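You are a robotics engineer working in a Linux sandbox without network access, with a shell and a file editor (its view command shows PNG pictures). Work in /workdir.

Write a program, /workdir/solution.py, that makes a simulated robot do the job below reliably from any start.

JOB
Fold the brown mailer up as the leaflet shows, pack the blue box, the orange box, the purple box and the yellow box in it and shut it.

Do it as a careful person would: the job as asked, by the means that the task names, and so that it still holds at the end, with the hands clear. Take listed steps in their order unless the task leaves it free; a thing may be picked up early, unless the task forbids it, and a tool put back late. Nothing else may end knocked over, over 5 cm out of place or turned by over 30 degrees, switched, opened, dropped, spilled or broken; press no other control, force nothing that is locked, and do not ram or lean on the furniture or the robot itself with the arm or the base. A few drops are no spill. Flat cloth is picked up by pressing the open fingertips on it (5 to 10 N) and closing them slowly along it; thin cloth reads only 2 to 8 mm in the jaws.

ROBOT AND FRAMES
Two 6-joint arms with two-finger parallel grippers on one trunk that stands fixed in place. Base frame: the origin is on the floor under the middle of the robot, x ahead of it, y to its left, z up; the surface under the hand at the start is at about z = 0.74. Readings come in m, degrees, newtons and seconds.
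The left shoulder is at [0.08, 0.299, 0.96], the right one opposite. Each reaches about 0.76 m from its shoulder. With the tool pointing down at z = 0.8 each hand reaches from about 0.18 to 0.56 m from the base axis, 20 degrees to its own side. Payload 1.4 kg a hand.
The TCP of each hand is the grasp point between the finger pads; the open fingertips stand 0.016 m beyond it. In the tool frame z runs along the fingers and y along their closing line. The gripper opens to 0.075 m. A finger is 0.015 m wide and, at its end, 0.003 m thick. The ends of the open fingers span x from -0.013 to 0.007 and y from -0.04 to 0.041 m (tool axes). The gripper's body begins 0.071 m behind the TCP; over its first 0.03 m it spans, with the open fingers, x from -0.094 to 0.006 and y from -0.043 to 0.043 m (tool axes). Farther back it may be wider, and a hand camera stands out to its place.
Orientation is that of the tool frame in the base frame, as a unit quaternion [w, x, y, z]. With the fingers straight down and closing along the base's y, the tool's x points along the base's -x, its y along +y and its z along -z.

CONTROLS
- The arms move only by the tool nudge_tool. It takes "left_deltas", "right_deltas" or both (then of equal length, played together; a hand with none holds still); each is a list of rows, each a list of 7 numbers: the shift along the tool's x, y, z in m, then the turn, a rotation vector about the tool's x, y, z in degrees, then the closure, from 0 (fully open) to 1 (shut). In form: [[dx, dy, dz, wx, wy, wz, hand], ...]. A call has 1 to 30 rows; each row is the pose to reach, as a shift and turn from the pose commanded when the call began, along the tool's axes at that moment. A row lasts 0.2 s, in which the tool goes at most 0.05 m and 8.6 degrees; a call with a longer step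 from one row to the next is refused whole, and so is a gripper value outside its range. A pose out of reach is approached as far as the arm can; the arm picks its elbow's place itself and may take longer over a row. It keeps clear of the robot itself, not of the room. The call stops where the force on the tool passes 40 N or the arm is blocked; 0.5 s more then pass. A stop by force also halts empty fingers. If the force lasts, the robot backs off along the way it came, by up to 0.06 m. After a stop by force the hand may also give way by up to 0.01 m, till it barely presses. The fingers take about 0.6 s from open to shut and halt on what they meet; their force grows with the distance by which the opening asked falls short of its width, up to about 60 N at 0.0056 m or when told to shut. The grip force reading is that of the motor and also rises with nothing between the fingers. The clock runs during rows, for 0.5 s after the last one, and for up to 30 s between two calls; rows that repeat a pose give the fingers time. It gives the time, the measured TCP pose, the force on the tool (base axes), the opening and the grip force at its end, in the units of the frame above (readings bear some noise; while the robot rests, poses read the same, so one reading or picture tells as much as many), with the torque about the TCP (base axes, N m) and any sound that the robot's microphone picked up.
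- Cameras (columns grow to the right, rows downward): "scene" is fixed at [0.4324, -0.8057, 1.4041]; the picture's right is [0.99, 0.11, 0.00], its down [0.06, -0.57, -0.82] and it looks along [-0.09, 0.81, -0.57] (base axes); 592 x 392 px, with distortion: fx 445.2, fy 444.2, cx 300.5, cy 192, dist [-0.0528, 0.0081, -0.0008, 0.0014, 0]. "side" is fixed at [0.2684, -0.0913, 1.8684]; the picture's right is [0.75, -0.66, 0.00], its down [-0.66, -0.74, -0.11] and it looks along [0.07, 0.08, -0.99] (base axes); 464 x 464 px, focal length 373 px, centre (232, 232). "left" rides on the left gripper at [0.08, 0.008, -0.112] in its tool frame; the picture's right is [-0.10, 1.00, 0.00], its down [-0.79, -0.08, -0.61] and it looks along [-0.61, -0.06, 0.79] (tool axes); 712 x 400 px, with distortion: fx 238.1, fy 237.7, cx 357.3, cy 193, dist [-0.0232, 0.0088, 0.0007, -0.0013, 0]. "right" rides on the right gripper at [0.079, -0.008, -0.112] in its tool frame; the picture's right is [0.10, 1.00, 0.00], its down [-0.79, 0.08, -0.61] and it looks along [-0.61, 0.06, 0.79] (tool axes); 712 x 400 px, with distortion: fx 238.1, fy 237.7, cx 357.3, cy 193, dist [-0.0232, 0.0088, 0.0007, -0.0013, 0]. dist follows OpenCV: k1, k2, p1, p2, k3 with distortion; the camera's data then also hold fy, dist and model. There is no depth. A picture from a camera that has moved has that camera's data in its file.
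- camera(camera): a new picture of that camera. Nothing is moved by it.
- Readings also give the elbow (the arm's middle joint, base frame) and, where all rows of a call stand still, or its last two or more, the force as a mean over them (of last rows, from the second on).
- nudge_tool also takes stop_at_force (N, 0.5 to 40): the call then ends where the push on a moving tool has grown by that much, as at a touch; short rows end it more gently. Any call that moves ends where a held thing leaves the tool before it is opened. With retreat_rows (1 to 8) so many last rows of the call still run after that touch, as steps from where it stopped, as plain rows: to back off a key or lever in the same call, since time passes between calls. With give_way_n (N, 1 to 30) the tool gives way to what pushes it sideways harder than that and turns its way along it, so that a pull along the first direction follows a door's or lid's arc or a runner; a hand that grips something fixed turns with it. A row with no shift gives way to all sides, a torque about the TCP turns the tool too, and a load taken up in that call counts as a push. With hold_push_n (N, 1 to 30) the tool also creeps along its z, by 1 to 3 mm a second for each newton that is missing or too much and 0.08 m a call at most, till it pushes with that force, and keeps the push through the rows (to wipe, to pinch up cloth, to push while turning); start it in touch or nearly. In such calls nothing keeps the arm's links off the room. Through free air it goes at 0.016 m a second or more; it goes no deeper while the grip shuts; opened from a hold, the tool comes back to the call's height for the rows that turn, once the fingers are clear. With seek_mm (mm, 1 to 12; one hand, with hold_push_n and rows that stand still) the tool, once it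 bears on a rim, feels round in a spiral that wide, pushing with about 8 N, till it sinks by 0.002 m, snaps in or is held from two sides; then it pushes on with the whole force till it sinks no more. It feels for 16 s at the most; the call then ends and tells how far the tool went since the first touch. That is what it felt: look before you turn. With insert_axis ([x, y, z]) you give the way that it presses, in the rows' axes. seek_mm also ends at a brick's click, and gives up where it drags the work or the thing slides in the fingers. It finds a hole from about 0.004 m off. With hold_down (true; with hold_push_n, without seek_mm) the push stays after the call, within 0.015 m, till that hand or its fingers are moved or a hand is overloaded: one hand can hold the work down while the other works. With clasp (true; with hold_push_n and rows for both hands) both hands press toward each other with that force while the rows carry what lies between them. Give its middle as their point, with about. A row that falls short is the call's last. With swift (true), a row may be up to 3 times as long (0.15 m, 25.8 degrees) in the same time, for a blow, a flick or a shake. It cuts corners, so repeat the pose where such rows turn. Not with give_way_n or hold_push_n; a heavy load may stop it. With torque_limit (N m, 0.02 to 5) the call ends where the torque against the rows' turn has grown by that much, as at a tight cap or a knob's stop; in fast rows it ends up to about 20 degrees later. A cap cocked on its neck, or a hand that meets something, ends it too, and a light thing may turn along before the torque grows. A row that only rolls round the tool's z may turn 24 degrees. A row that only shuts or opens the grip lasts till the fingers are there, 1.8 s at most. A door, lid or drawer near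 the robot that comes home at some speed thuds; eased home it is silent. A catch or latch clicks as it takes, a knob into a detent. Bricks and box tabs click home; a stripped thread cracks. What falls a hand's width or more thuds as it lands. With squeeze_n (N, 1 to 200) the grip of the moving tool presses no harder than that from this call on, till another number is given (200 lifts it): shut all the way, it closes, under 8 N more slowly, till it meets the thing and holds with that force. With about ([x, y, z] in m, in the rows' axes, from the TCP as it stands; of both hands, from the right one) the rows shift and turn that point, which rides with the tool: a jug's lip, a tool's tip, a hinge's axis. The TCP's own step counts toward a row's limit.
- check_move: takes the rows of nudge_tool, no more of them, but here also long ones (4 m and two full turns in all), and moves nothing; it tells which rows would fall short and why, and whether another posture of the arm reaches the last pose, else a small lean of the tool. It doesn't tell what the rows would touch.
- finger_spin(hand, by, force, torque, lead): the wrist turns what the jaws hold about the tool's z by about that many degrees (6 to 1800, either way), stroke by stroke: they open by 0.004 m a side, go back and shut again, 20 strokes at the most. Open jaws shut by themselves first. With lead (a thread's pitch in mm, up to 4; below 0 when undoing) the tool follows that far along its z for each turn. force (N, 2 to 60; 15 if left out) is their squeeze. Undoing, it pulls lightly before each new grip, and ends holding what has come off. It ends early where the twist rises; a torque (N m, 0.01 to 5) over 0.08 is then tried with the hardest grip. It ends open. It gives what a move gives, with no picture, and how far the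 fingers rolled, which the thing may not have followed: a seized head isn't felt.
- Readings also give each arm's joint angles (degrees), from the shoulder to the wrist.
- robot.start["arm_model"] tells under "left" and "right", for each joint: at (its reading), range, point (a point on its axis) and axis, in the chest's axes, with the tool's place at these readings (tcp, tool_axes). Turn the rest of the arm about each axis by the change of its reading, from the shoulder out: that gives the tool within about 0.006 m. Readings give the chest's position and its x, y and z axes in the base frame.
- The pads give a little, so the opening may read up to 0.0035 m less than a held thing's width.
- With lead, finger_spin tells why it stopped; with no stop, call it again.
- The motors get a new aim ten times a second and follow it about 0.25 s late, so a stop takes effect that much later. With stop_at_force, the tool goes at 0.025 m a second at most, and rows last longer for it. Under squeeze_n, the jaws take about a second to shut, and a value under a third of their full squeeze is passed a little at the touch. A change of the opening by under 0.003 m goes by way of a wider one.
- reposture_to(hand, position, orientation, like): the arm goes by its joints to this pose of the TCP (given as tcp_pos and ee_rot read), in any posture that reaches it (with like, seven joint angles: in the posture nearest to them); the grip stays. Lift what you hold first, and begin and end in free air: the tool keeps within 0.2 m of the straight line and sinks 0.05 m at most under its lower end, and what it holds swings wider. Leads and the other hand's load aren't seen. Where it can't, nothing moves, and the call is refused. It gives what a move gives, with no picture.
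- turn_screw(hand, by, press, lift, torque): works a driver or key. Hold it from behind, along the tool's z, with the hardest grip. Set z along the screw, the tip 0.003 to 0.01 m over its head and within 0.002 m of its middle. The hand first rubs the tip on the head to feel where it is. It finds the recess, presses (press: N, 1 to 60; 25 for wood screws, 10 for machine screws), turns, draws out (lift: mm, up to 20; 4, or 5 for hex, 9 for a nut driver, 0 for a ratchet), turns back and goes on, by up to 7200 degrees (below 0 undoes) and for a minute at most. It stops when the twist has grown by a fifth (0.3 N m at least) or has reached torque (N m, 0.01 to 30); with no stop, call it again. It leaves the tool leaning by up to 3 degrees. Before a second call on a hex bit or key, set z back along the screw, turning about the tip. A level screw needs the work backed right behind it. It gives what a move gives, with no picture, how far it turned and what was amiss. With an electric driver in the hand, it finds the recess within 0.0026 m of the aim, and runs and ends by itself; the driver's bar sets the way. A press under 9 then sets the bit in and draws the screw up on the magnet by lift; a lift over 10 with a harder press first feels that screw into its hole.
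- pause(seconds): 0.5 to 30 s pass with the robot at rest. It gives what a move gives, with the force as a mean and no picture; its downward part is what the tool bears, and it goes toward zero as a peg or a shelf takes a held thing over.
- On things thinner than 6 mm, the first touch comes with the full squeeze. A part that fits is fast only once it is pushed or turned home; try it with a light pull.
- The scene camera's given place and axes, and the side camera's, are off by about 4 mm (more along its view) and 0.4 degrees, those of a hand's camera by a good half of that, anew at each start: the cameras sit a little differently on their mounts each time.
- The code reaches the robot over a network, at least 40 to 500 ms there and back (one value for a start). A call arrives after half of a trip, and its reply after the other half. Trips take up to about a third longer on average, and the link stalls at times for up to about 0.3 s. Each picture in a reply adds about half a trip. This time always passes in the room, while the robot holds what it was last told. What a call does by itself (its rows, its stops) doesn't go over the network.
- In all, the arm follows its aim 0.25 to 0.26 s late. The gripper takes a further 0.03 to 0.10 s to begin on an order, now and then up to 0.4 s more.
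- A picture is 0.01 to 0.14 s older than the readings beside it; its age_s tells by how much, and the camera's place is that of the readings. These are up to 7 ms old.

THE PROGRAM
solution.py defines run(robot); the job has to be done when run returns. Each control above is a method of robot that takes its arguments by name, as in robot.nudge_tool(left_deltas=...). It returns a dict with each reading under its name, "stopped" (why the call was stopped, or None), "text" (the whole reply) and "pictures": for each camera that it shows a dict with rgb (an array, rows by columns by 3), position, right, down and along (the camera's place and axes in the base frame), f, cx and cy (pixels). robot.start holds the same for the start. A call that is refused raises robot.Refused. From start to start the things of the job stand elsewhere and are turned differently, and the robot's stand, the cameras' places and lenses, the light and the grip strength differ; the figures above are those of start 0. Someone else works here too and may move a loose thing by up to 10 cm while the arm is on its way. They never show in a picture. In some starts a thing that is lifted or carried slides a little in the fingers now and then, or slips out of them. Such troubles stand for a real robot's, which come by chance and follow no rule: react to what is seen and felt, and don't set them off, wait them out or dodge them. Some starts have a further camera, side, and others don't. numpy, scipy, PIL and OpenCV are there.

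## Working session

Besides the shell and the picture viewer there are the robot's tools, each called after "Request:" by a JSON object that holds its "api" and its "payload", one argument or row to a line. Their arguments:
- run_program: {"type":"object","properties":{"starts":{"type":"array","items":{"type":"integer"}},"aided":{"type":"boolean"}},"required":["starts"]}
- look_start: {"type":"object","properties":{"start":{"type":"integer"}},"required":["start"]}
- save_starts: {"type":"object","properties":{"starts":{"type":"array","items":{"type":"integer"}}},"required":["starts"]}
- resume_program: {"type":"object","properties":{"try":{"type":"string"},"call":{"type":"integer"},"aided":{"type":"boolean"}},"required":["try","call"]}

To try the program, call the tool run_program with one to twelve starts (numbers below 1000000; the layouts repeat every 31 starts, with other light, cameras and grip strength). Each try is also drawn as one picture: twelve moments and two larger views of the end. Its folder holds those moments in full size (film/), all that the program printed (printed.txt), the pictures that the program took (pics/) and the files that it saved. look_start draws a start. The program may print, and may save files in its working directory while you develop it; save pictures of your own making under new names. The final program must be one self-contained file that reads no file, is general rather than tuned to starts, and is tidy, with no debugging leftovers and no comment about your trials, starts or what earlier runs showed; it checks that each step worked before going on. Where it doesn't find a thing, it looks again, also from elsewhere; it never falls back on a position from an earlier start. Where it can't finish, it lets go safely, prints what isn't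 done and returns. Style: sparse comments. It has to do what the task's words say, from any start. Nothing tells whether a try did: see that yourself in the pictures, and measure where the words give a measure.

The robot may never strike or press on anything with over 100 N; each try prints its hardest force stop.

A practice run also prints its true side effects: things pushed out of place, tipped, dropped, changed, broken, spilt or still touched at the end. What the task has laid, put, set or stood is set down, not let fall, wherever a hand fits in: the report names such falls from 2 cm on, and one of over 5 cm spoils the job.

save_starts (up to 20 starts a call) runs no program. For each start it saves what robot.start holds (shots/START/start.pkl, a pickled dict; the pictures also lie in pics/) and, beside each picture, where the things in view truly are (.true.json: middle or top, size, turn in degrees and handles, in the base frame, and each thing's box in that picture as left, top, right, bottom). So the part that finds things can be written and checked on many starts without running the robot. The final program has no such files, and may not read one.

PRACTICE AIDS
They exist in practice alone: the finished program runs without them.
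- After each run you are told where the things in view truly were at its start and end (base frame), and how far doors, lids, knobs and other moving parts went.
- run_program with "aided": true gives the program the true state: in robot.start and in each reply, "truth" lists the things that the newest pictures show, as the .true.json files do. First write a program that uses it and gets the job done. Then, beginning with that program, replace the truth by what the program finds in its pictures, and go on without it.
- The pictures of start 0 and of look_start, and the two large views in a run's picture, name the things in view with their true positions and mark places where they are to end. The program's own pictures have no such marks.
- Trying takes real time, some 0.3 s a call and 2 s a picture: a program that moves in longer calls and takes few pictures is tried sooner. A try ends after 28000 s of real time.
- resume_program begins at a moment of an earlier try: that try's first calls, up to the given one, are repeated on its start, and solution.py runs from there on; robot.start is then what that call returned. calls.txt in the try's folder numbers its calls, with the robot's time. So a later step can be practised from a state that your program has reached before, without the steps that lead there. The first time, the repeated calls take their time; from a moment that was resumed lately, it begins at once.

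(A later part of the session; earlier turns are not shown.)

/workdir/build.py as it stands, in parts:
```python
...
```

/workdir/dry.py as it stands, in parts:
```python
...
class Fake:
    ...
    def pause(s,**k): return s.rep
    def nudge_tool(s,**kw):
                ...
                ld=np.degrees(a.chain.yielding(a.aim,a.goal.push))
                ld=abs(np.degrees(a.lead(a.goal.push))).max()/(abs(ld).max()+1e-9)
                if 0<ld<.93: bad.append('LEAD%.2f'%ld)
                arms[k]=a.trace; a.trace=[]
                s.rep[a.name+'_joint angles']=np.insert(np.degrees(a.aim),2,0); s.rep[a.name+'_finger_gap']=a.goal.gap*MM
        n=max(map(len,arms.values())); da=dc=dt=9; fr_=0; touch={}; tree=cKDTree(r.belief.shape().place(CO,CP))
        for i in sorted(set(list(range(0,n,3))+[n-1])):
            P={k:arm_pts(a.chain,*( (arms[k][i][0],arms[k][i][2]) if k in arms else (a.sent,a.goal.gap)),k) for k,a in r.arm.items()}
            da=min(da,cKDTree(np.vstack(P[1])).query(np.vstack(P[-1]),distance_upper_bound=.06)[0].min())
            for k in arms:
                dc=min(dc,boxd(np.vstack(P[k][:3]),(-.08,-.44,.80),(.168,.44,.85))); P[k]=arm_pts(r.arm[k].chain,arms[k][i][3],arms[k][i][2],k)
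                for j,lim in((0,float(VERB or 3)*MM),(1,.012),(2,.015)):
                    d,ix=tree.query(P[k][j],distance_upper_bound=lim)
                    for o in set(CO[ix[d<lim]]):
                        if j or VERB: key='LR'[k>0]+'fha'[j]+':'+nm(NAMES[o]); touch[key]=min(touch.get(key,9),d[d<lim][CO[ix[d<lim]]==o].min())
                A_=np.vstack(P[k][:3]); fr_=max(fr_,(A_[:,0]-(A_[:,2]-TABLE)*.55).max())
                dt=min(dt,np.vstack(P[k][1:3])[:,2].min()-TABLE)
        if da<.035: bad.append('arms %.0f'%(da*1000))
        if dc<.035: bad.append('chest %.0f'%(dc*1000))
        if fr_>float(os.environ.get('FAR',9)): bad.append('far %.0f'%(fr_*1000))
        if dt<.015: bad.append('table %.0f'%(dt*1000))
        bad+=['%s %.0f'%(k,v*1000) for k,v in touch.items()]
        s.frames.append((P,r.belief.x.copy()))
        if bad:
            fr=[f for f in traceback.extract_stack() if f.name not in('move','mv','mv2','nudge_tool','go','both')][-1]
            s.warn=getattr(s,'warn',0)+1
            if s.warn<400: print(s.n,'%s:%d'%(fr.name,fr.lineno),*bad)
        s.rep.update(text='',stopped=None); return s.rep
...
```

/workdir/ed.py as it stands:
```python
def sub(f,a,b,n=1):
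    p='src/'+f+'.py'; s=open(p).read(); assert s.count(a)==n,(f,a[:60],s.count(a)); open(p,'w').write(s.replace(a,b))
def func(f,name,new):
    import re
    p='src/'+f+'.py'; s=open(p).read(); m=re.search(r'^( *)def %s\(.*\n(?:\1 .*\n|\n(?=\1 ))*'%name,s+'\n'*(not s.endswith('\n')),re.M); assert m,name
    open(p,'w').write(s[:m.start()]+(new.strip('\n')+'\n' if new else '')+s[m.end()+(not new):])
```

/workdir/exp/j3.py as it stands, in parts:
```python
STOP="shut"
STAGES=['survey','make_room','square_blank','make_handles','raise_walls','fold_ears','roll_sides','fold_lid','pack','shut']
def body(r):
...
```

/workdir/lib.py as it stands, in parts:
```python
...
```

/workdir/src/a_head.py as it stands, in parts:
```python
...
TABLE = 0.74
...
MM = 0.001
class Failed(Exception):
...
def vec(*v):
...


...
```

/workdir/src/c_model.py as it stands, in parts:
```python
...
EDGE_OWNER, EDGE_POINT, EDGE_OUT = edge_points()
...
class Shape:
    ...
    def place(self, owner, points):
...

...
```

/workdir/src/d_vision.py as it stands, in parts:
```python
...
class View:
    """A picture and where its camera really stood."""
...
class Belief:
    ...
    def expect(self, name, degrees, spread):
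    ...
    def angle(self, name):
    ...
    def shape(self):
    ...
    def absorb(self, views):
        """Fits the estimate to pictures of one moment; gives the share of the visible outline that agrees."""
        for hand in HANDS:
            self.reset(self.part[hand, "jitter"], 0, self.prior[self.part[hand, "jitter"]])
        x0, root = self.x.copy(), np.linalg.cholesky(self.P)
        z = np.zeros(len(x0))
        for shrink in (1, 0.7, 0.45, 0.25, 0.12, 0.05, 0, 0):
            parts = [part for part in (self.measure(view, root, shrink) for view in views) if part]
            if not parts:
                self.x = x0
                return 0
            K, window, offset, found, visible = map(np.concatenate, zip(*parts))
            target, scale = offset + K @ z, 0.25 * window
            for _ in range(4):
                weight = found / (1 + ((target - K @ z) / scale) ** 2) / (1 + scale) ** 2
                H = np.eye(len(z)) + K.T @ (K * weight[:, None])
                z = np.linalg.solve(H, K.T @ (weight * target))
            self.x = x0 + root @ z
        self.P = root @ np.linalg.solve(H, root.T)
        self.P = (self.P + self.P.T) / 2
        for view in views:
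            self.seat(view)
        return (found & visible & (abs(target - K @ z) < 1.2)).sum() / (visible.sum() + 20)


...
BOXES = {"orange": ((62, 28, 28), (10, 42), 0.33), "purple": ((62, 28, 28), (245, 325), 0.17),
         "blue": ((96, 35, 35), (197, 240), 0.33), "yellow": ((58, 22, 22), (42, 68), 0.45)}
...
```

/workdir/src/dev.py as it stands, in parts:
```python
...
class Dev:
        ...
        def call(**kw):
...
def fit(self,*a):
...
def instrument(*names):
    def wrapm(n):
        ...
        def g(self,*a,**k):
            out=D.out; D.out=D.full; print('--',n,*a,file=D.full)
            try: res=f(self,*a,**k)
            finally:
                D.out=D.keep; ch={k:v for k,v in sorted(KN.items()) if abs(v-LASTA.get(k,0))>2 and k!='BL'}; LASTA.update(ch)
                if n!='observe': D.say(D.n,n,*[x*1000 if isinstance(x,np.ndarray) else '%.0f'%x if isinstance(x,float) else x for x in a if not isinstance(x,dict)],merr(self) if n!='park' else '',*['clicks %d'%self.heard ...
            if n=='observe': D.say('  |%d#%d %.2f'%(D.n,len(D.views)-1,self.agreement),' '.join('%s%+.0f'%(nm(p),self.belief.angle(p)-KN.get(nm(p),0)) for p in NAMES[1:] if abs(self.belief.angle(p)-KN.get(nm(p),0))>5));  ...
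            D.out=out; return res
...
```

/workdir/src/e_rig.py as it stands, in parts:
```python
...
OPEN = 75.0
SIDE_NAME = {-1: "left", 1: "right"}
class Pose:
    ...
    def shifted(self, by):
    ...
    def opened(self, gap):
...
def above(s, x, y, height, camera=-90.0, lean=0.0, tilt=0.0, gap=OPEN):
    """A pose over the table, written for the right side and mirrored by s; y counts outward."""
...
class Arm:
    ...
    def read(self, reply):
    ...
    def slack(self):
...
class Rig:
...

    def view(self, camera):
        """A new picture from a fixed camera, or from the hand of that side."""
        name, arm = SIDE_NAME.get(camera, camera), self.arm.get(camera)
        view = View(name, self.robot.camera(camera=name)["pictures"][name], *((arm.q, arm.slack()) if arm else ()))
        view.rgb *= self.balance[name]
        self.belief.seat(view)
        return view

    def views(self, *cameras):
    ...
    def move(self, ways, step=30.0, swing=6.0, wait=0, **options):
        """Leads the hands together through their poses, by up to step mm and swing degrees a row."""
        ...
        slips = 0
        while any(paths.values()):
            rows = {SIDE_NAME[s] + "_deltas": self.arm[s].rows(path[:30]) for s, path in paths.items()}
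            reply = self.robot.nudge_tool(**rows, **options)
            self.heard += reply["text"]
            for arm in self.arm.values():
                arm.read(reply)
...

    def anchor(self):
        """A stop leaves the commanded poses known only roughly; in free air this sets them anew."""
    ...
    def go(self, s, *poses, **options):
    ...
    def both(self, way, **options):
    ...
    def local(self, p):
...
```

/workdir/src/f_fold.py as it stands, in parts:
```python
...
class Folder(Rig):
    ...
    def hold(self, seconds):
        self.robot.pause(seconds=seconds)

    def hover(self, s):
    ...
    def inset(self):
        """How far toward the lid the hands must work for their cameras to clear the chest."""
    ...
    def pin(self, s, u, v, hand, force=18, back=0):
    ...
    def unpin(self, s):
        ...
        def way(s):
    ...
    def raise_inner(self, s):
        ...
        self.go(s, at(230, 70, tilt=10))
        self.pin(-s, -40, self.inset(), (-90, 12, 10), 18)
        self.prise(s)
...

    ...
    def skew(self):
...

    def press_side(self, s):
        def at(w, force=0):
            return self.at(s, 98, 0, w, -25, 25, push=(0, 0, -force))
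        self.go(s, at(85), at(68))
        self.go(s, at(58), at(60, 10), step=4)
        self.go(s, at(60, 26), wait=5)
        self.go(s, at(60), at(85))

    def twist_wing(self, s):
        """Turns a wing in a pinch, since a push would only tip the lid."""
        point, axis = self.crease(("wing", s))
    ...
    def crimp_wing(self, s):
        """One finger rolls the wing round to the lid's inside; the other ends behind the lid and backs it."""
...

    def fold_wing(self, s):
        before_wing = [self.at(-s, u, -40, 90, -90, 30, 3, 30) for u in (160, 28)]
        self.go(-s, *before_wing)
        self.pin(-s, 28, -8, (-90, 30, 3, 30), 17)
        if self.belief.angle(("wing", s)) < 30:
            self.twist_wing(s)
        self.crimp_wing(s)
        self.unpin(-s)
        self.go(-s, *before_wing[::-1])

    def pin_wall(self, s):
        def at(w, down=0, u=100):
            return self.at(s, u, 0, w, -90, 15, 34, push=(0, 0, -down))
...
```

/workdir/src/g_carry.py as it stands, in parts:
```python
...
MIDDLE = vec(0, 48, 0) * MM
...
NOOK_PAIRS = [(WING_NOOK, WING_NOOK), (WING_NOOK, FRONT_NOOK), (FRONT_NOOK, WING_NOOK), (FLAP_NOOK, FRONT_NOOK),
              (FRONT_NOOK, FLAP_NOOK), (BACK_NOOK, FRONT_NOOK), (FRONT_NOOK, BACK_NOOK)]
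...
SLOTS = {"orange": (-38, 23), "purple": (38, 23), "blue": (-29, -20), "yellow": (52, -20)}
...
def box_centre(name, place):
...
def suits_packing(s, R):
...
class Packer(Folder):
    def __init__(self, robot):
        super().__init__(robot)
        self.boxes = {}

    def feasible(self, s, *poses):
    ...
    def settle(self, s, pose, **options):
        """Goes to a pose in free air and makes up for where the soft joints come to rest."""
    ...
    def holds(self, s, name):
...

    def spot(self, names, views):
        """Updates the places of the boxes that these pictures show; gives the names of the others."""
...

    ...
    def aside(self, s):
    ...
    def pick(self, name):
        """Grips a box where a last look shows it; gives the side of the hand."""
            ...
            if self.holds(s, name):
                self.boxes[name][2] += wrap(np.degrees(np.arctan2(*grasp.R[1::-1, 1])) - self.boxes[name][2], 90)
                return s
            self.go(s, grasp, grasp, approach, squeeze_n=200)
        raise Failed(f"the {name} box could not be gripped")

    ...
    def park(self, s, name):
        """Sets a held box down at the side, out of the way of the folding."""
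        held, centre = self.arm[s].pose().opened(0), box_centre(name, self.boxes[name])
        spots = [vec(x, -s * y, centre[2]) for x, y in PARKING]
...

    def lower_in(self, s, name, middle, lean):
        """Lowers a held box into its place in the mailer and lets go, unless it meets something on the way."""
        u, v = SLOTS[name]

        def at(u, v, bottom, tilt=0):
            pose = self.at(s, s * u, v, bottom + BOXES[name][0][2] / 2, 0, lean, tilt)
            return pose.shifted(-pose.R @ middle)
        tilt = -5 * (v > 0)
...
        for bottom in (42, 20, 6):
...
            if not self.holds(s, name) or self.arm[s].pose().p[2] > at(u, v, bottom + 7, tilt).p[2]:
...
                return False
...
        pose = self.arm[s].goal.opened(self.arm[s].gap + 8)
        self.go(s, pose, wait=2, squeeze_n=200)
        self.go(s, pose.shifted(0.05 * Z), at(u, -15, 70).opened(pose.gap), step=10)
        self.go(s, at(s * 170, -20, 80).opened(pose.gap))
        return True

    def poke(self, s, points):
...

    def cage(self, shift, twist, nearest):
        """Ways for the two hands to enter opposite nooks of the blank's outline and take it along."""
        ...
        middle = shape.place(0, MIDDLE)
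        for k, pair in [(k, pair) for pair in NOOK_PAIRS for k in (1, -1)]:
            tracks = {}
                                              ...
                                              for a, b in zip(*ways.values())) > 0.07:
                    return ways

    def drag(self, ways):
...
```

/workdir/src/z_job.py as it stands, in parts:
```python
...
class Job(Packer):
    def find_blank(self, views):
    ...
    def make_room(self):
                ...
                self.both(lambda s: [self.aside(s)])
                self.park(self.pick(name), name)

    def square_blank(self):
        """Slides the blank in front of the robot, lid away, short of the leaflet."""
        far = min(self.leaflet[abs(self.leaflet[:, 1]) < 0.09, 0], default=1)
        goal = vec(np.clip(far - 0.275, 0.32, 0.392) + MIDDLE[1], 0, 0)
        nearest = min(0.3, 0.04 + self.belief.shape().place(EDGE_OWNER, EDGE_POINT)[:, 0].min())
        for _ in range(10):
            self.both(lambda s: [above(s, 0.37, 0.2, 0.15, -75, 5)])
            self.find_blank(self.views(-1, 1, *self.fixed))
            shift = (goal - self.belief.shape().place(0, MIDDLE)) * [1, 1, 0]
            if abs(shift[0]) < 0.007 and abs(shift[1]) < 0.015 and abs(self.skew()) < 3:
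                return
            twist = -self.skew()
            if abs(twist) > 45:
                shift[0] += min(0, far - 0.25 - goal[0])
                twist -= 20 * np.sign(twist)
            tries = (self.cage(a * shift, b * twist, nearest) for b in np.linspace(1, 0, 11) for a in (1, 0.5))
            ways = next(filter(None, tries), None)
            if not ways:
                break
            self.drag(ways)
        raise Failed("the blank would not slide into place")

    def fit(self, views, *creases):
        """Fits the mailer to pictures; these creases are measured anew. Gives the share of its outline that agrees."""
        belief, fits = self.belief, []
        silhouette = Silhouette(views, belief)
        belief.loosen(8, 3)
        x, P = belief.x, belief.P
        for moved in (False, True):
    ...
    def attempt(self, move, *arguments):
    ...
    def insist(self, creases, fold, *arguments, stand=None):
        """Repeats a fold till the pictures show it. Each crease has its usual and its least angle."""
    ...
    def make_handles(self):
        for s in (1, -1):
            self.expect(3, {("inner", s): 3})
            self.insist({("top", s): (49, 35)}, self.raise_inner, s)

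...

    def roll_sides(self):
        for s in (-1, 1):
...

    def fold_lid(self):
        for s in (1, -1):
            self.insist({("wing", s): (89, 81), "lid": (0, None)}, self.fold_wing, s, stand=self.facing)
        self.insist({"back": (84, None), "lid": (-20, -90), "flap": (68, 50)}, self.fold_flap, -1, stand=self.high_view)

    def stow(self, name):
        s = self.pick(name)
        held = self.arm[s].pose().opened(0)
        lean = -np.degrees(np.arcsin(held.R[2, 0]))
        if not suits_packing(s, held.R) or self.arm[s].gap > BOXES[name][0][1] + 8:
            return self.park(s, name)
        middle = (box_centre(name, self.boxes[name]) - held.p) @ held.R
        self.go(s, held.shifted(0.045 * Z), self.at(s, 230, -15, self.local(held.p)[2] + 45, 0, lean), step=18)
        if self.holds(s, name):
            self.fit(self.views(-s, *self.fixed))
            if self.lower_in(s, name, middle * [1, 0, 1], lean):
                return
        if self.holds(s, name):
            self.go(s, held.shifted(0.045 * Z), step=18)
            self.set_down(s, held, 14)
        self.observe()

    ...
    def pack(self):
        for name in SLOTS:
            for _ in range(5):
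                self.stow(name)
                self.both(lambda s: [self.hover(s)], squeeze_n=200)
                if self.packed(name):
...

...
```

View /workdir/v/a.png

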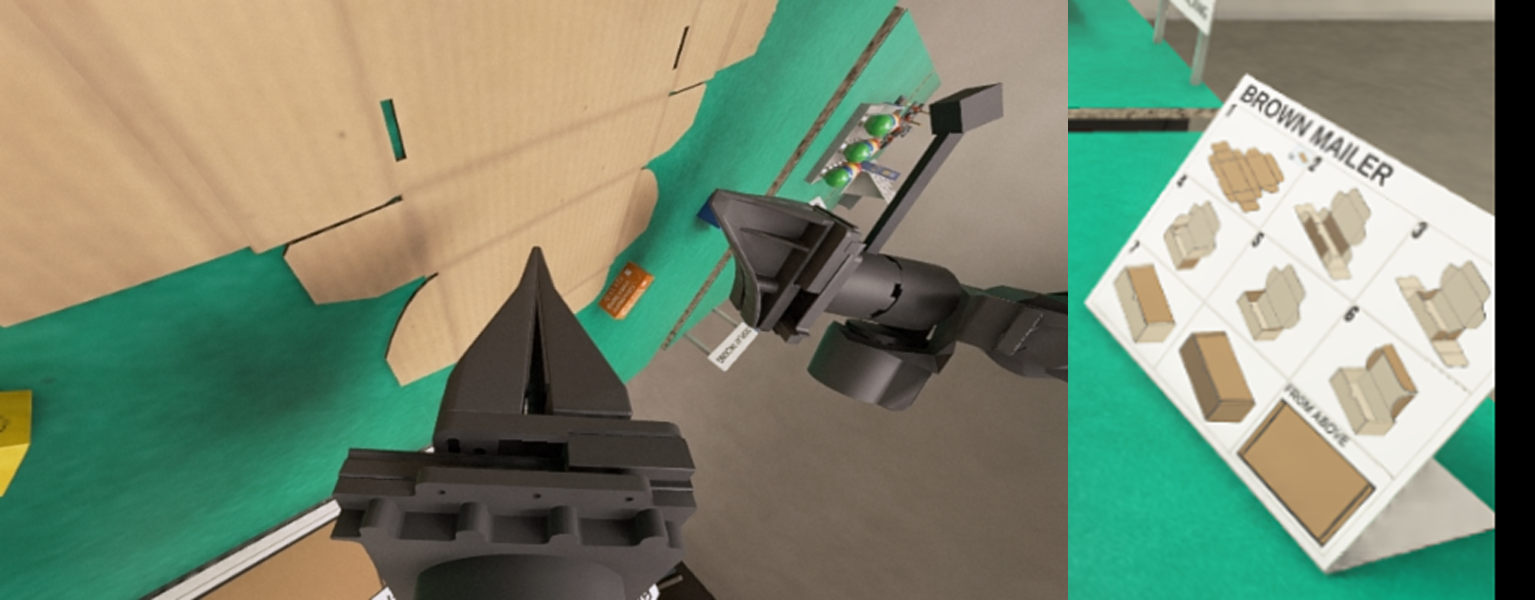

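```bash
cd /workdir && cat > p.py <<'E'
from ed import *
func('f_fold','brace','''
    def brace(self, s):
        """Pins the floor and leans the fingers on the front wall, so that it can't tip inward."""
        self.pin(s, 50, -14, (-65, 19, 4), 16)
        self.go(s, self.at(s, 50, -14, 6, -65, 34, 4, push=(0, 0, -16)))
''')
func('f_fold','press_side','''
    def press_side(self, s):
        """Presses a rolled wall's inner edge, which seats its tabs fully."""
        def at(w, force=0):
            return self.at(s, 96, 0, w, -25, 20, push=(0, 0, -force))
        self.go(s, at(85), at(68))
        self.go(s, at(58), at(60, 10), step=4)
        self.go(s, at(60, 22), wait=5)
        self.go(s, at(60), at(85), self.hover(s))
''')
func('z_job','roll_sides','''
    def lock_side(self, s):
        self.heard = ""
        for _ in range(3):
            self.insist({("outer", s): (90, 80), ("top", s): (82, None), ("inner", s): (98, None),
                         "front": (91, None), "back": (90, None)}, self.close_side, s)
            self.attempt(self.press_side, s)
            if self.heard.count("click") > 1:
                return self.expect(1, {(name, s): 90 for name in ("outer", "top", "inner", "front ear", "back ear")})
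        raise Failed(f"the tabs of the {SIDE_NAME[s]} wall do not click home")

    def roll_sides(self):
        for s in (-1, 1):
            self.lock_side(s)
''')
func('z_job','stow','''
    def stow(self, name):
        s = self.pick(name)
        held = self.taken[s]
        lean = -np.degrees(np.arcsin(held.R[2, 0]))
        if not suits_packing(s, held.R) or self.arm[s].gap > BOXES[name][0][1] + 8:
            return self.park(s, name)
        middle = (box_centre(name, self.boxes[name]) - held.p) @ held.R
        self.go(s, held.shifted(0.045 * Z), self.at(s, 230, -15, self.local(held.p)[2] + 45, 0, lean), step=18)
        self.check_grip(s, name)
        self.fit(self.views(-s, *self.fixed))
        self.go(-s, self.aside(-s))
        self.lower_in(s, name, middle * [1, 0, 1], lean)
''')
sub('z_job','''                self.stow(name)
''','''                self.attempt(self.stow, name)
''')
sub('z_job','''                self.park(self.pick(name), name)
''','''                self.attempt(lambda: self.park(self.pick(name), name))
            else:
                raise Failed(f"the {name} box could not be set aside")
''')
sub('z_job','''            for _ in range(4):
                if abs(self.boxes''','''            for _ in range(5):
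                if abs(self.boxes''')
sub('g_carry','''        self.boxes = {}
''','''        self.boxes, self.taken = {}, {}
''')
sub('g_carry','''    def spot(self''','''    def check_grip(self, s, name):
        if not self.holds(s, name):
            del self.taken[s]
            raise Failed(f"the {name} box slipped out")

    def release(self, s, play):
        pose = self.arm[s].goal.opened(min(OPEN, self.arm[s].gap + play))
        self.taken.pop(s, None)
        self.go(s, pose, wait=2, squeeze_n=200)
        return pose

    def let_go(self):
        """A box that is still held goes back to where it was taken."""
        for s in list(self.taken):
            pose, home = self.arm[s].pose().opened(0), self.taken.pop(s)
            with suppress(Failed):
                self.go(s, *[end.shifted((TABLE + 0.095 - end.p[2]) * Z) for end in (pose, home)], step=15)
                self.set_down(s, home)
        super().let_go()

    def spot(self''')
sub('g_carry','''self.boxes[name][2], 90)
''','''self.boxes[name][2], 90)
                self.taken[s] = self.arm[s].pose().opened(0)
''')
func('g_carry','set_down','''
    def set_down(self, s, pose):
        pose = pose.shifted(self.settle(s, pose.shifted(0.012 * Z), step=10))
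        self.go(s, pose.shifted(-0.002 * Z), step=4)
        self.go(s, self.release(s, 14).shifted(0.075 * Z), step=10)
''')
sub('g_carry','held, centre = self.arm[s].pose().opened(0), box','held, centre = self.taken[s], box')
sub('g_carry','''                    if self.holds(s, name):
                        self.set_down(s, down, 14)
                        self.boxes[name] = vec(*spot[:2], yaw)
                    return self.go(s, self.aside(s), squeeze_n=200)
''','''                    self.check_grip(s, name)
                    self.set_down(s, down)
                    self.boxes[name] = vec(*spot[:2], yaw)
                    return self.go(s, self.aside(s))
''')
func('g_carry','lower_in','''
    def lower_in(self, s, name, middle, lean):
        """Lowers a held box into its place in the mailer and lets go, unless it meets something on the way."""
        u, v = SLOTS[name]

        def at(u, v, bottom, tilt=0):
            pose = self.at(s, s * u, v, bottom + BOXES[name][0][2] / 2, 0, lean, tilt)
            return pose.shifted(-pose.R @ middle)
        tilt = -5 * (v > 0)
        self.go(s, at(s * 200, -15, 74), at(u, -15, 74), step=18)
        fix = self.settle(s, at(u, v, 66, tilt), step=10)
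        for bottom in (42, 20, 6):
            self.go(s, at(u, v, bottom, tilt).shifted(fix), step=6)
            if not self.holds(s, name) or self.arm[s].pose().p[2] > at(u, v, bottom + 11, tilt).p[2]:
                self.go(s, at(u, v, 74, tilt), at(u, -15, 74), at(s * 215, -15, 74), step=15)
                self.check_grip(s, name)
                raise Failed(f"the {name} box met something")
        self.go(s, at(u, v, 2, tilt).shifted(fix), step=4)
        pose = self.release(s, 8)
        self.go(s, pose.shifted(0.05 * Z), at(u, -15, 70).opened(pose.gap), step=10)
        self.go(s, at(s * 170, -20, 80).opened(pose.gap))
''')
sub('g_carry','def cage(self, shift, twist, nearest):','def cage(self, pairs, shift, twist, nearest):')
sub('g_carry','for pair in NOOK_PAIRS for k','for pair in pairs for k')
sub('g_carry','''                    return ways
''','''                    return pair, ways
''')
func('z_job','square_blank','''
    def square_blank(self):
        """Slides the blank in front of the robot, lid away, short of the leaflet."""
        far = min(self.leaflet[abs(self.leaflet[:, 1]) < 0.09, 0], default=1)
        goal = vec(np.clip(far - 0.275, 0.32, 0.392) + MIDDLE[1], 0, 0)
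        nearest = min(0.3, 0.04 + self.belief.shape().place(EDGE_OWNER, EDGE_POINT)[:, 0].min())
        pairs, pair, left_before = list(NOOK_PAIRS), None, np.inf
        for _ in range(14):
            self.both(lambda s: [above(s, 0.37, 0.2, 0.15, -75, 5)])
            self.anchor()
            self.find_blank(self.views(-1, 1, *self.fixed))
            shift, twist = (goal - self.belief.shape().place(0, MIDDLE)) * [1, 1, 0], -self.skew()
            if abs(shift[0]) < 0.007 and abs(shift[1]) < 0.015 and abs(twist) < 3:
                return
            left = np.linalg.norm(shift) / MM + 2.5 * abs(twist)
            if left > max(0.6 * left_before, left_before - 35):
                pairs.sort(key=lambda other: other == pair)
            left_before = left
            if abs(twist) > 45:
                shift[0] += min(0, far - 0.25 - goal[0])
                twist -= 20 * np.sign(twist)
            tries = (self.cage(pairs, a * shift, b * twist, nearest) for b in np.linspace(1, 0, 11) for a in (1, 0.5))
            pair, ways = next(filter(None, tries), (None, None))
            if not ways:
                break
            self.attempt(self.drag, ways)
        raise Failed("the blank would not slide into place")
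''')
sub('e_rig','''    def view(self, camera):''','''    def call(self, control, **arguments):
        reply = control(**arguments)
        self.heard += reply["text"]
        return reply

    def view(self, camera):''')
sub('e_rig','''        view = View(name, self.robot.camera(camera=name)["pictures"][name], *((arm.q, arm.slack()) if arm else ()))
''','''        picture = self.call(self.robot.camera, camera=name)["pictures"][name]
        view = View(name, picture, arm.q, arm.slack()) if arm else View(name, picture)
''')
sub('e_rig','''self.robot.nudge_tool(**rows, **options)
            self.heard += reply["text"]
''','''self.call(self.robot.nudge_tool, **rows, **options)
''')
sub('f_fold','self.robot.pause(seconds=seconds)','self.call(self.robot.pause, seconds=seconds)')
E
python3 p.py; sed -i "s/'nudge_tool','go','both')/'nudge_tool','go','both','call','track','pin','unpin')/; s/if da<.035/if da<.05/" dry.py; python3 dry.py d1 .39 0 -90 | grep 'arms\|chest\|MISS\|LIMIT\|Error\|calls\|press_side\|brace' | cut -c1-110
```

```text
19 raise_inner:84 arms 37
20 raise_inner:87 arms 45
31 prise:63 arms 35
32 prise:64 arms 43
43 raise_inner:84 arms 37
44 raise_inner:87 arms 45
101 fold_front:191 arms 44 Ra:T 2
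113 brace:121 Lh:L 11
114 brace:121 Lh:L 10
115 brace:121 Lh:L 10
116 brace:122 LEAD0.85 chest 34
127 brace:121 Rh:L 5 Ra:T 6
128 brace:121 Rh:L 4 Ra:T 5
129 brace:121 Rh:L 4 Ra:T 5
130 brace:122 LEAD0.85 chest 34
159 raise_outer:230 arms 48
175 press_side:261 Lh:T 1 Lh:L 10
176 press_side:262 Lh:L 2 Lh:T 1 Lh:lw 9
177 press_side:263 Lh:L 5 Lh:T 1
178 press_side:264 Lh:L 5 Lh:T 1
200 press_side:261 Rh:T 1 Rh:L 10
201 press_side:262 Rh:L 2 Rh:T 1 Rh:rw 9
202 press_side:263 Rh:L 5 Rh:T 1
203 press_side:264 Rh:L 5 Rh:T 1
227 twist_wing:274 arms 33
341 calls
```

```bash
cd /workdir && cat > p.py <<'E'
from ed import *
sub('f_fold','self.at(s, 96, 0, w, -25, 20,','self.at(s, 97, -8, w, 0, -4,')
sub('f_fold','self.pin(-s, -40, self.inset()','self.pin(-s, -30, self.inset()')
func('f_fold','fold_wing','''
    def fold_wing(self, s):
        inner = 28 if self.belief.angle(("wing", -s)) > 30 else 42
        before_wing = [self.at(-s, u, -40, 90, -90, 30, 3, 30) for u in (160, inner)]
        self.go(-s, *before_wing)
        self.pin(-s, inner, -8, (-90, 30, 3, 30), 17)
        if self.belief.angle(("wing", s)) < 30:
            self.twist_wing(s)
        self.crimp_wing(s)
        self.unpin(-s)
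        self.go(-s, *before_wing[::-1])
''')
sub('z_job','''        for s in (1, -1):
            self.insist({("wing", s)''','''        for s in (-1, 1):
            self.insist({("wing", s)''')
s=open('dry.py').read()
s=s.replace("            da=min(da,cKDTree(np.vstack(P[1])).query(np.vstack(P[-1]),distance_upper_bound=.06)[0].min())\n","""            d_,ix=cKDTree(np.vstack(P[1])).query(np.vstack(P[-1]),distance_upper_bound=.06)
            if d_.min()<da: da=d_.min(); wh='%s%s'%(r.local(np.vstack(P[-1])[d_.argmin()]).round(),r.local(np.vstack(P[1])[ix[d_.argmin()]]).round())
""").replace("'arms %.0f'%(da*1000)","'arms %.0f %s'%(da*1000,wh)")
open('dry.py','w').write(s)
E
python3 p.py; python3 dry.py d1 .39 0 -90 | grep 'arms\|chest\|MISS\|LIMIT\|Error\|calls\|press_side' | cut -c1-110
```

```text
19 raise_inner:84 arms 37 [ 89. -17.  52.][122. -13.  70.]
20 raise_inner:87 arms 45 [ 89. -17.  52.][132. -11.  64.]
31 prise:63 arms 45 [-114.   23.  138.][-72.  37. 131.]
43 raise_inner:84 arms 37 [-122.  -13.   70.][-89. -17.  52.]
44 raise_inner:87 arms 45 [-132.  -11.   64.][-89. -17.  52.]
101 fold_front:191 arms 44 [-21. -49. 222.][ 17. -45. 201.] Ra:T 2
116 brace:122 LEAD0.85 chest 34
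130 brace:122 LEAD0.85 chest 34
159 raise_outer:230 arms 48 [-40. -13. 167.][  7. -11. 158.]
175 press_side:261 Lh:T 4
176 press_side:262 La:T 12
177 press_side:263 La:T 13
178 press_side:264 La:T 13 Lh:T 4
200 press_side:261 Rh:T 4 Ra:T 2
201 press_side:262 Ra:T 1
202 press_side:263 Ra:T 1
203 press_side:264 Ra:T 1 Rh:T 4
207 fold_wing:291 chest 35
210 twist_wing:274 arms 46 [-54. -22. 189.][-12. -28. 172.]
341 calls
```

```bash
cd /workdir && sed -i 's/self.at(s, 97, -8, w, 0, -4,/self.at(s, 97, -20, w, 0, -4, -3,/' src/f_fold.py;  python3 dry.py d1 .39 0 -90 | grep 'MISS\|LIMIT\|Error\|calls\|press_side' | cut -c1-110; python3 - <<'E'
s=open('/workdir/exp/j3.py').read()
s=s.replace("STOP=\"shut\"","STOP=''").replace("'pack','shut']","'pack','shut','withdraw']")
open('/workdir/exp/j3.py','w').write(s)
s=open('/workdir/an').read()
s=s.replace("survey=1)","survey=1,press_side=2)").replace(".replace('True','')",".replace('None','')").replace("        if m: print","        if m and 'held thing' not in l: print")
open('/workdir/an','w').write(s)
E
python3 build.py final; python3 -c "import solution"; wc solution.py; grep -h 'seat_lid\|fold_front\|fold_flap' runs/098*/dev.txt -A1 | grep -A1 'fold_f' | grep -v '^--\|pic' | cut -d' ' -f2- | tr '\n' ';'
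```

```text
175 press_side:261 Lh:T 6
178 press_side:264 Lh:T 6
200 press_side:261 Rh:T 6 Ra:T 8
201 press_side:262 Ra:T 1
202 press_side:263 Ra:T 1
203 press_side:264 Ra:T 1 Rh:T 6
341 calls
 1792 10668 86079 solution.py
fold_front M(2 2 -1) F97 lfe-45 rfe-45; |281#69 0.84 ;fold_flap -1 M(3 2 -1) B83 L-20 T68; |496#113 0.87 T+6 rw+5;fold_front M(-2 7 -1) F96 lfe-45 rfe-45; |304#76 0.76 li+6;fold_flap -1 M(-1 6 -1) B85 L-22 T68 ri86 rt93; |490#112 0.87 rt-12 ri+12;fold_front M(2 1 -1) F97 lfe-45 rfe-45; |249#61 0.82 ;fold_flap -1 M(1 0 0) B83 L-18 T65; |435#97 0.88 ;fold_front M(2 4 -1) F97 lfe-45 rfe-45; |224#56 0.80 ;fold_flap -1 M(2 2 -1) B84 L-17 T64 ri94 rt85; |410#92 0.90 ;fold_front M(1 2 0) F97 lfe-45 rfe-45; |249#61 0.81 ;fold_flap -1 M(0 2 0) B85 L-21 T67 ri87 rt92; |435#97 0.86 rt-11 ri+11;fold_front M(-1 3 -1) F97 lfe-45 rfe-45; |224#56 0.78 li+5;fold_flap -1 M(-1 2 0) B83 L-19 T67; |410#92 0.88 T+6;fold_front M(-1 11 0) F97 lfe-45 rfe-45; |249#61 0.80 ;fold_flap -1 M(1 11 0) B83 L-18 T65; |435#97 0.89 T+6;fold_front M(-2 2 0) F97 lfe-45 rfe-45; |253#61 0.81 ri+5;fold_flap -1 M(-1 1 0) B84 L-18 T64 ri97 rt82; |440#97 0.89 T+5;fold_front M(4 -1 -1) F97 lfe-45 rfe-45; |256#62 0.77 ;fold_flap -1 M(6 -2 -1) B85 L-19 T64 ri85 rt95; |445#98 0.88 rt-14 ri+13;fold_front M(-5 -4 0) F97 lfe-45 rfe-45; |257#66 0.80 ;fold_flap -1 M(-5 -5 0) B83 L-21 T69; |443#102 0.87 ;fold_front M(3 -1 -1) F97 lfe-45 rfe-45; |237#57 0.79 ;fold_flap -1 M(2 -1 -1) B83 L-19 T66; |423#93 0.90 ;fold_front M(-2 -3 0) F97 lfe-45 rfe-45; |240#58 0.82 ;fold_flap -1 M(-1 -4 0) B83 L-20 T67; |426#94 0.89 ;
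```

```bash
cd /workdir && sed -i 's/self.at(s, 97, -20, w, 0, -4, -3,/self.at(s, 97, -12, w, 0, -4, -16,/' src/f_fold.py;  python3 dry.py d1 .39 0 -90 | grep 'MISS\|LIMIT\|Error\|calls\|press_side' | cut -c1-110; python3 build.py j3
```

```text
341 calls
```

Request:
{"api": "run_program", "payload": {
  "starts": [35,38,45,47,51,54,26,27,59,29,61,42],
  "aided": true
}}

```text
start 35: the program ran to its end; ended at 526 s after 283 calls; force stops 0; side effects: none; picture: runs/099_start35/film.png
truly, at the start (base frame, m): brown mailer middle [0.295, -0.005, 0.741], turned -83.0 degrees; blue box middle [0.448, 0.279, 0.757], turned -79.0 degrees; brown mailer inside top [0.299, -0.004, 0.743], turned -83.0 degrees; orange box middle [0.321, 0.304, 0.754], turned 77.0 degrees; purple box middle [0.204, -0.248, 0.754], turned 33.0 degrees; yellow box middle [0.406, -0.206, 0.751], turned 57.0 degrees; brown mailer left outer wall middle [0.278, 0.125, 0.741], turned to -0.0 degrees (shut 90.0, open 0.0); brown mailer left wall top middle [0.274, 0.156, 0.741], turned to 0.0 degrees (shut 90.0, open 0.0); brown mailer left back ear middle [0.361, 0.129, 0.741], turned to 0.0 degrees (shut 90.0, open 0.0); brown mailer left inner wall middle [0.27, 0.186, 0.741], turned to 0.0 degrees (shut 90.0, open 0.0); brown mailer left front ear middle [0.197, 0.108, 0.741], turned to -0.0 degrees (shut 90.0, open 0.0); brown mailer left lid wing middle [0.447, 0.128, 0.741], turned to 0.0 degrees (shut 90.0, open 0.0); brown mailer back wall middle [0.378, 0.006, 0.741], turned to -0.0 degrees (shut 90.0, open 0.0); brown mailer front wall middle [0.212, -0.016, 0.741], turned to 0.0 degrees (shut 90.0, open 0.0); brown mailer right outer wall middle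 [0.312, -0.135, 0.741], turned to -0.0 degrees (shut 90.0, open 0.0); brown mailer right wall top middle [0.316, -0.165, 0.741], turned to 0.0 degrees (shut 90.0, open 0.0)
truly, at the end (base frame, m): brown mailer middle [0.288, -0.014, 0.742], turned -88.0 degrees; blue box middle [0.491, 0.449, 0.757], turned 1.0 degrees; brown mailer inside top [0.292, -0.014, 0.743], turned -88.0 degrees; orange box middle [0.37, 0.449, 0.754], turned -179.0 degrees; purple box middle [0.375, -0.447, 0.754], turned 30.0 degrees; yellow box middle [0.497, -0.447, 0.751], turned 0.0 degrees; brown mailer right inner wall middle [0.296, -0.19, 0.771], turned to 3.9 degrees (shut 90.0, open 0.0); brown mailer left inner wall middle [0.281, 0.163, 0.77], turned to 1.3 degrees (shut 90.0, open 0.0); brown mailer left wall top middle [0.281, 0.146, 0.745], turned to 53.8 degrees (shut 90.0, open 0.0); brown mailer right wall top middle [0.295, -0.174, 0.745], turned to 54.3 degrees (shut 90.0, open 0.0); brown mailer left front ear middle [0.205, 0.107, 0.756], turned to 0.0 degrees (shut 90.0, open 0.0); brown mailer right front ear middle [0.215, -0.142, 0.756], turned to -0.9 degrees (shut 90.0, open 0.0); brown mailer left outer wall middle [0.283, 0.117, 0.742], turned to 0.8 degrees (shut 90.0, open 0.0); brown mailer right outer wall middle [0.294, -0.145, 0.742], turned to 0.9 degrees (shut 90.0, open 0.0); brown mailer left back ear middle [0.361, 0.114, 0.755], turned to 0.5 degrees (shut 90.0, open 0.0); brown mailer right back ear middle [0.372, -0.135, 0.755], turned to 0.2 degrees (shut 90.0, open 0.0)
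truly, parts that move: brown mailer left outer wall turns from 90 (shut) to 0 (open) degrees: -0 at the start, -0.3 to 7 on the way, 0.8 at the end; brown mailer left wall top turns from 90 (shut) to 0 (open) degrees: 0 at the start, 0 to 97.7 on the way, 53.8 at the end; brown mailer left back ear turns from 90 (shut) to 0 (open) degrees: 0 at the start, 0 to 0.5 on the way, 0.5 at the end; brown mailer left inner wall turns from 90 (shut) to 0 (open) degrees: 0 at the start, 0 to 14.9 on the way, 1.3 at the end; brown mailer left front ear turns from 90 (shut) to 0 (open) degrees: -0 at the start, -0.6 to 1 on the way, 0 at the end; brown mailer left lid wing turns from 90 (shut) to 0 (open) degrees: 0 at the start, 0 to 1.1 on the way, 1.1 at the end; brown mailer back wall turns from 90 (shut) to 0 (open) degrees: -0 at the start, -0 to 31.8 on the way, 31.8 at the end; brown mailer front wall turns from 90 (shut) to 0 (open) degrees: 0 at the start, 0 to 33.8 on the way, 33.8 at the end

start 38: the program ran to its end; ended at 1486 s after 593 calls; force stops 0; side effects: none; picture: runs/099_start38/film.png
truly, at the start (base frame, m): brown mailer middle [0.419, -0.109, 0.741], turned -35.0 degrees; blue box middle [0.484, 0.28, 0.757], turned -108.0 degrees; brown mailer inside top [0.421, -0.106, 0.743], turned -35.0 degrees; orange box middle [0.323, 0.123, 0.754], turned -156.0 degrees; purple box middle [0.393, -0.367, 0.754], turned -44.0 degrees; yellow box middle [0.335, -0.277, 0.751], turned 162.0 degrees; brown mailer front wall middle [0.371, -0.178, 0.741], turned to 0.0 degrees (shut 90.0, open 0.0); brown mailer left back ear middle [0.363, 0.03, 0.741], turned to 0.0 degrees (shut 90.0, open 0.0); brown mailer left lid wing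 middle [0.422, 0.093, 0.741], turned to 0.0 degrees (shut 90.0, open 0.0); brown mailer left inner wall middle [0.261, 0.001, 0.741], turned to 0.0 degrees (shut 90.0, open 0.0); brown mailer left wall top middle [0.286, -0.017, 0.741], turned to 0.0 degrees (shut 90.0, open 0.0); brown mailer left front ear middle [0.269, -0.106, 0.741], turned to -0.0 degrees (shut 90.0, open 0.0); brown mailer left outer wall middle [0.311, -0.034, 0.741], turned to -0.0 degrees (shut 90.0, open 0.0); brown mailer right front ear middle [0.474, -0.248, 0.741], turned to -0.0 degrees (shut 90.0, open 0.0); brown mailer back wall middle [0.467, -0.04, 0.741], turned to -0.0 degrees (shut 90.0, open 0.0); brown mailer lid middle [0.513, 0.028, 0.741], turned to -0.0 degrees (shut 90.0, open 0.0)
truly, at the end (base frame, m): brown mailer middle [0.405, -0.003, 0.742], turned -92.0 degrees; blue box middle [0.391, 0.031, 0.76], turned -92.0 degrees; brown mailer inside top [0.409, -0.003, 0.743], turned -92.0 degrees; orange box middle [0.433, 0.033, 0.757], turned 89.0 degrees; purple box middle [0.423, -0.044, 0.757], turned 87.0 degrees; brown mailer right wall top middle [0.401, -0.103, 0.796], turned to 94.9 degrees (shut 90.0, open 0.0); brown mailer left wall top middle [0.41, 0.098, 0.796], turned to 93.9 degrees (shut 90.0, open 0.0); brown mailer right outer wall middle [0.401, -0.106, 0.769], turned to 89.5 degrees (shut 90.0, open 0.0); brown mailer left outer wall middle [0.41, 0.101, 0.769], turned to 89.5 degrees (shut 90.0, open 0.0); brown mailer right lid wing middle [0.401, -0.095, 0.774], turned to 89.6 degrees (shut 90.0, open 0.0); brown mailer right inner wall middle [0.401, -0.099, 0.769], turned to 84.7 degrees (shut 90.0, open 0.0); brown mailer left lid wing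 middle [0.409, 0.089, 0.774], turned to 90.1 degrees (shut 90.0, open 0.0); brown mailer left inner wall middle [0.409, 0.094, 0.769], turned to 85.3 degrees (shut 90.0, open 0.0); brown mailer lid middle [0.406, -0.003, 0.794], turned to 91.0 degrees (shut 90.0, open 0.0); brown mailer front wall middle [0.348, 0.0, 0.769], turned to 89.0 degrees (shut 90.0, open 0.0); brown mailer tuck flap middle [0.351, 0.0, 0.768], turned to 88.6 degrees (shut 90.0, open 0.0)
truly, parts that move: brown mailer front wall turns from 90 (shut) to 0 (open) degrees: 0 at the start, 0 to 161.4 on the way, 89 at the end; brown mailer left back ear turns from 90 (shut) to 0 (open) degrees: 0 at the start, -78.3 to 150.6 on the way, 89.5 at the end; brown mailer left lid wing turns from 90 (shut) to 0 (open) degrees: 0 at the start, -0.1 to 164.2 on the way, 90.1 at the end; brown mailer left inner wall turns from 90 (shut) to 0 (open) degrees: 0 at the start, -3 to 98.9 on the way, 85.3 at the end; brown mailer left wall top turns from 90 (shut) to 0 (open) degrees: 0 at the start, 0 to 99.4 on the way, 93.9 at the end; brown mailer left front ear turns from 90 (shut) to 0 (open) degrees: -0 at the start, -78.8 to 149 on the way, 89.5 at the end; brown mailer left outer wall turns from 90 (shut) to 0 (open) degrees: -0 at the start, -2.6 to 90.6 on the way, 89.5 at the end; brown mailer right front ear turns from 90 (shut) to 0 (open) degrees: -0 at the start, -78.8 to 154.7 on the way, 89.5 at the end

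start 45: the program ran to its end; ended at 1251 s after 562 calls; force stops 0; side effects: none; picture: runs/099_start45/film.png
truly, at the start (base frame, m): brown mailer middle [0.457, 0.137, 0.741], turned -77.0 degrees; blue box middle [0.677, 0.428, 0.757], turned -152.0 degrees; brown mailer inside top [0.461, 0.137, 0.743], turned -77.0 degrees; orange box middle [0.489, 0.507, 0.754], turned 141.0 degrees; purple box middle [0.376, -0.105, 0.754], turned 103.0 degrees; yellow box middle [0.615, -0.133, 0.751], turned 7.0 degrees; brown mailer left front ear middle [0.349, 0.24, 0.741], turned to -0.0 degrees (shut 90.0, open 0.0); brown mailer right front ear middle [0.403, -0.003, 0.741], turned to -0.0 degrees (shut 90.0, open 0.0); brown mailer front wall middle [0.375, 0.118, 0.741], turned to 0.0 degrees (shut 90.0, open 0.0); brown mailer left wall top middle [0.421, 0.294, 0.741], turned to 0.0 degrees (shut 90.0, open 0.0); brown mailer left outer wall middle [0.428, 0.264, 0.741], turned to -0.0 degrees (shut 90.0, open 0.0); brown mailer left inner wall middle [0.415, 0.324, 0.741], turned to 0.0 degrees (shut 90.0, open 0.0); brown mailer right outer wall middle [0.485, 0.009, 0.741], turned to -0.0 degrees (shut 90.0, open 0.0); brown mailer right wall top middle [0.492, -0.021, 0.741], turned to 0.0 degrees (shut 90.0, open 0.0); brown mailer right inner wall middle [0.498, -0.051, 0.741], turned to 0.0 degrees (shut 90.0, open 0.0); brown mailer left back ear middle [0.51, 0.276, 0.741], turned to 0.0 degrees (shut 90.0, open 0.0)
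truly, at the end (base frame, m): brown mailer middle [0.406, -0.004, 0.741], turned -91.0 degrees; blue box middle [0.388, 0.033, 0.76], turned 89.0 degrees; brown mailer inside top [0.41, -0.004, 0.743], turned -91.0 degrees; orange box middle [0.431, 0.036, 0.757], turned 89.0 degrees; purple box middle [0.43, -0.04, 0.757], turned 87.0 degrees; brown mailer right wall top middle [0.403, -0.104, 0.796], turned to 93.4 degrees (shut 90.0, open 0.0); brown mailer left wall top middle [0.408, 0.096, 0.796], turned to 92.6 degrees (shut 90.0, open 0.0); brown mailer right outer wall middle [0.403, -0.107, 0.769], turned to 89.5 degrees (shut 90.0, open 0.0); brown mailer right lid wing middle [0.403, -0.096, 0.774], turned to 88.8 degrees (shut 90.0, open 0.0); brown mailer right inner wall middle [0.403, -0.1, 0.769], turned to 85.9 degrees (shut 90.0, open 0.0); brown mailer left outer wall middle [0.408, 0.1, 0.769], turned to 89.5 degrees (shut 90.0, open 0.0); brown mailer left lid wing middle [0.408, 0.088, 0.774], turned to 90.1 degrees (shut 90.0, open 0.0); brown mailer left inner wall middle [0.408, 0.093, 0.769], turned to 86.7 degrees (shut 90.0, open 0.0); brown mailer lid middle [0.406, -0.004, 0.794], turned to 91.0 degrees (shut 90.0, open 0.0); brown mailer front wall middle [0.349, -0.002, 0.769], turned to 89.0 degrees (shut 90.0, open 0.0); brown mailer tuck flap middle [0.352, -0.002, 0.768], turned to 88.6 degrees (shut 90.0, open 0.0)
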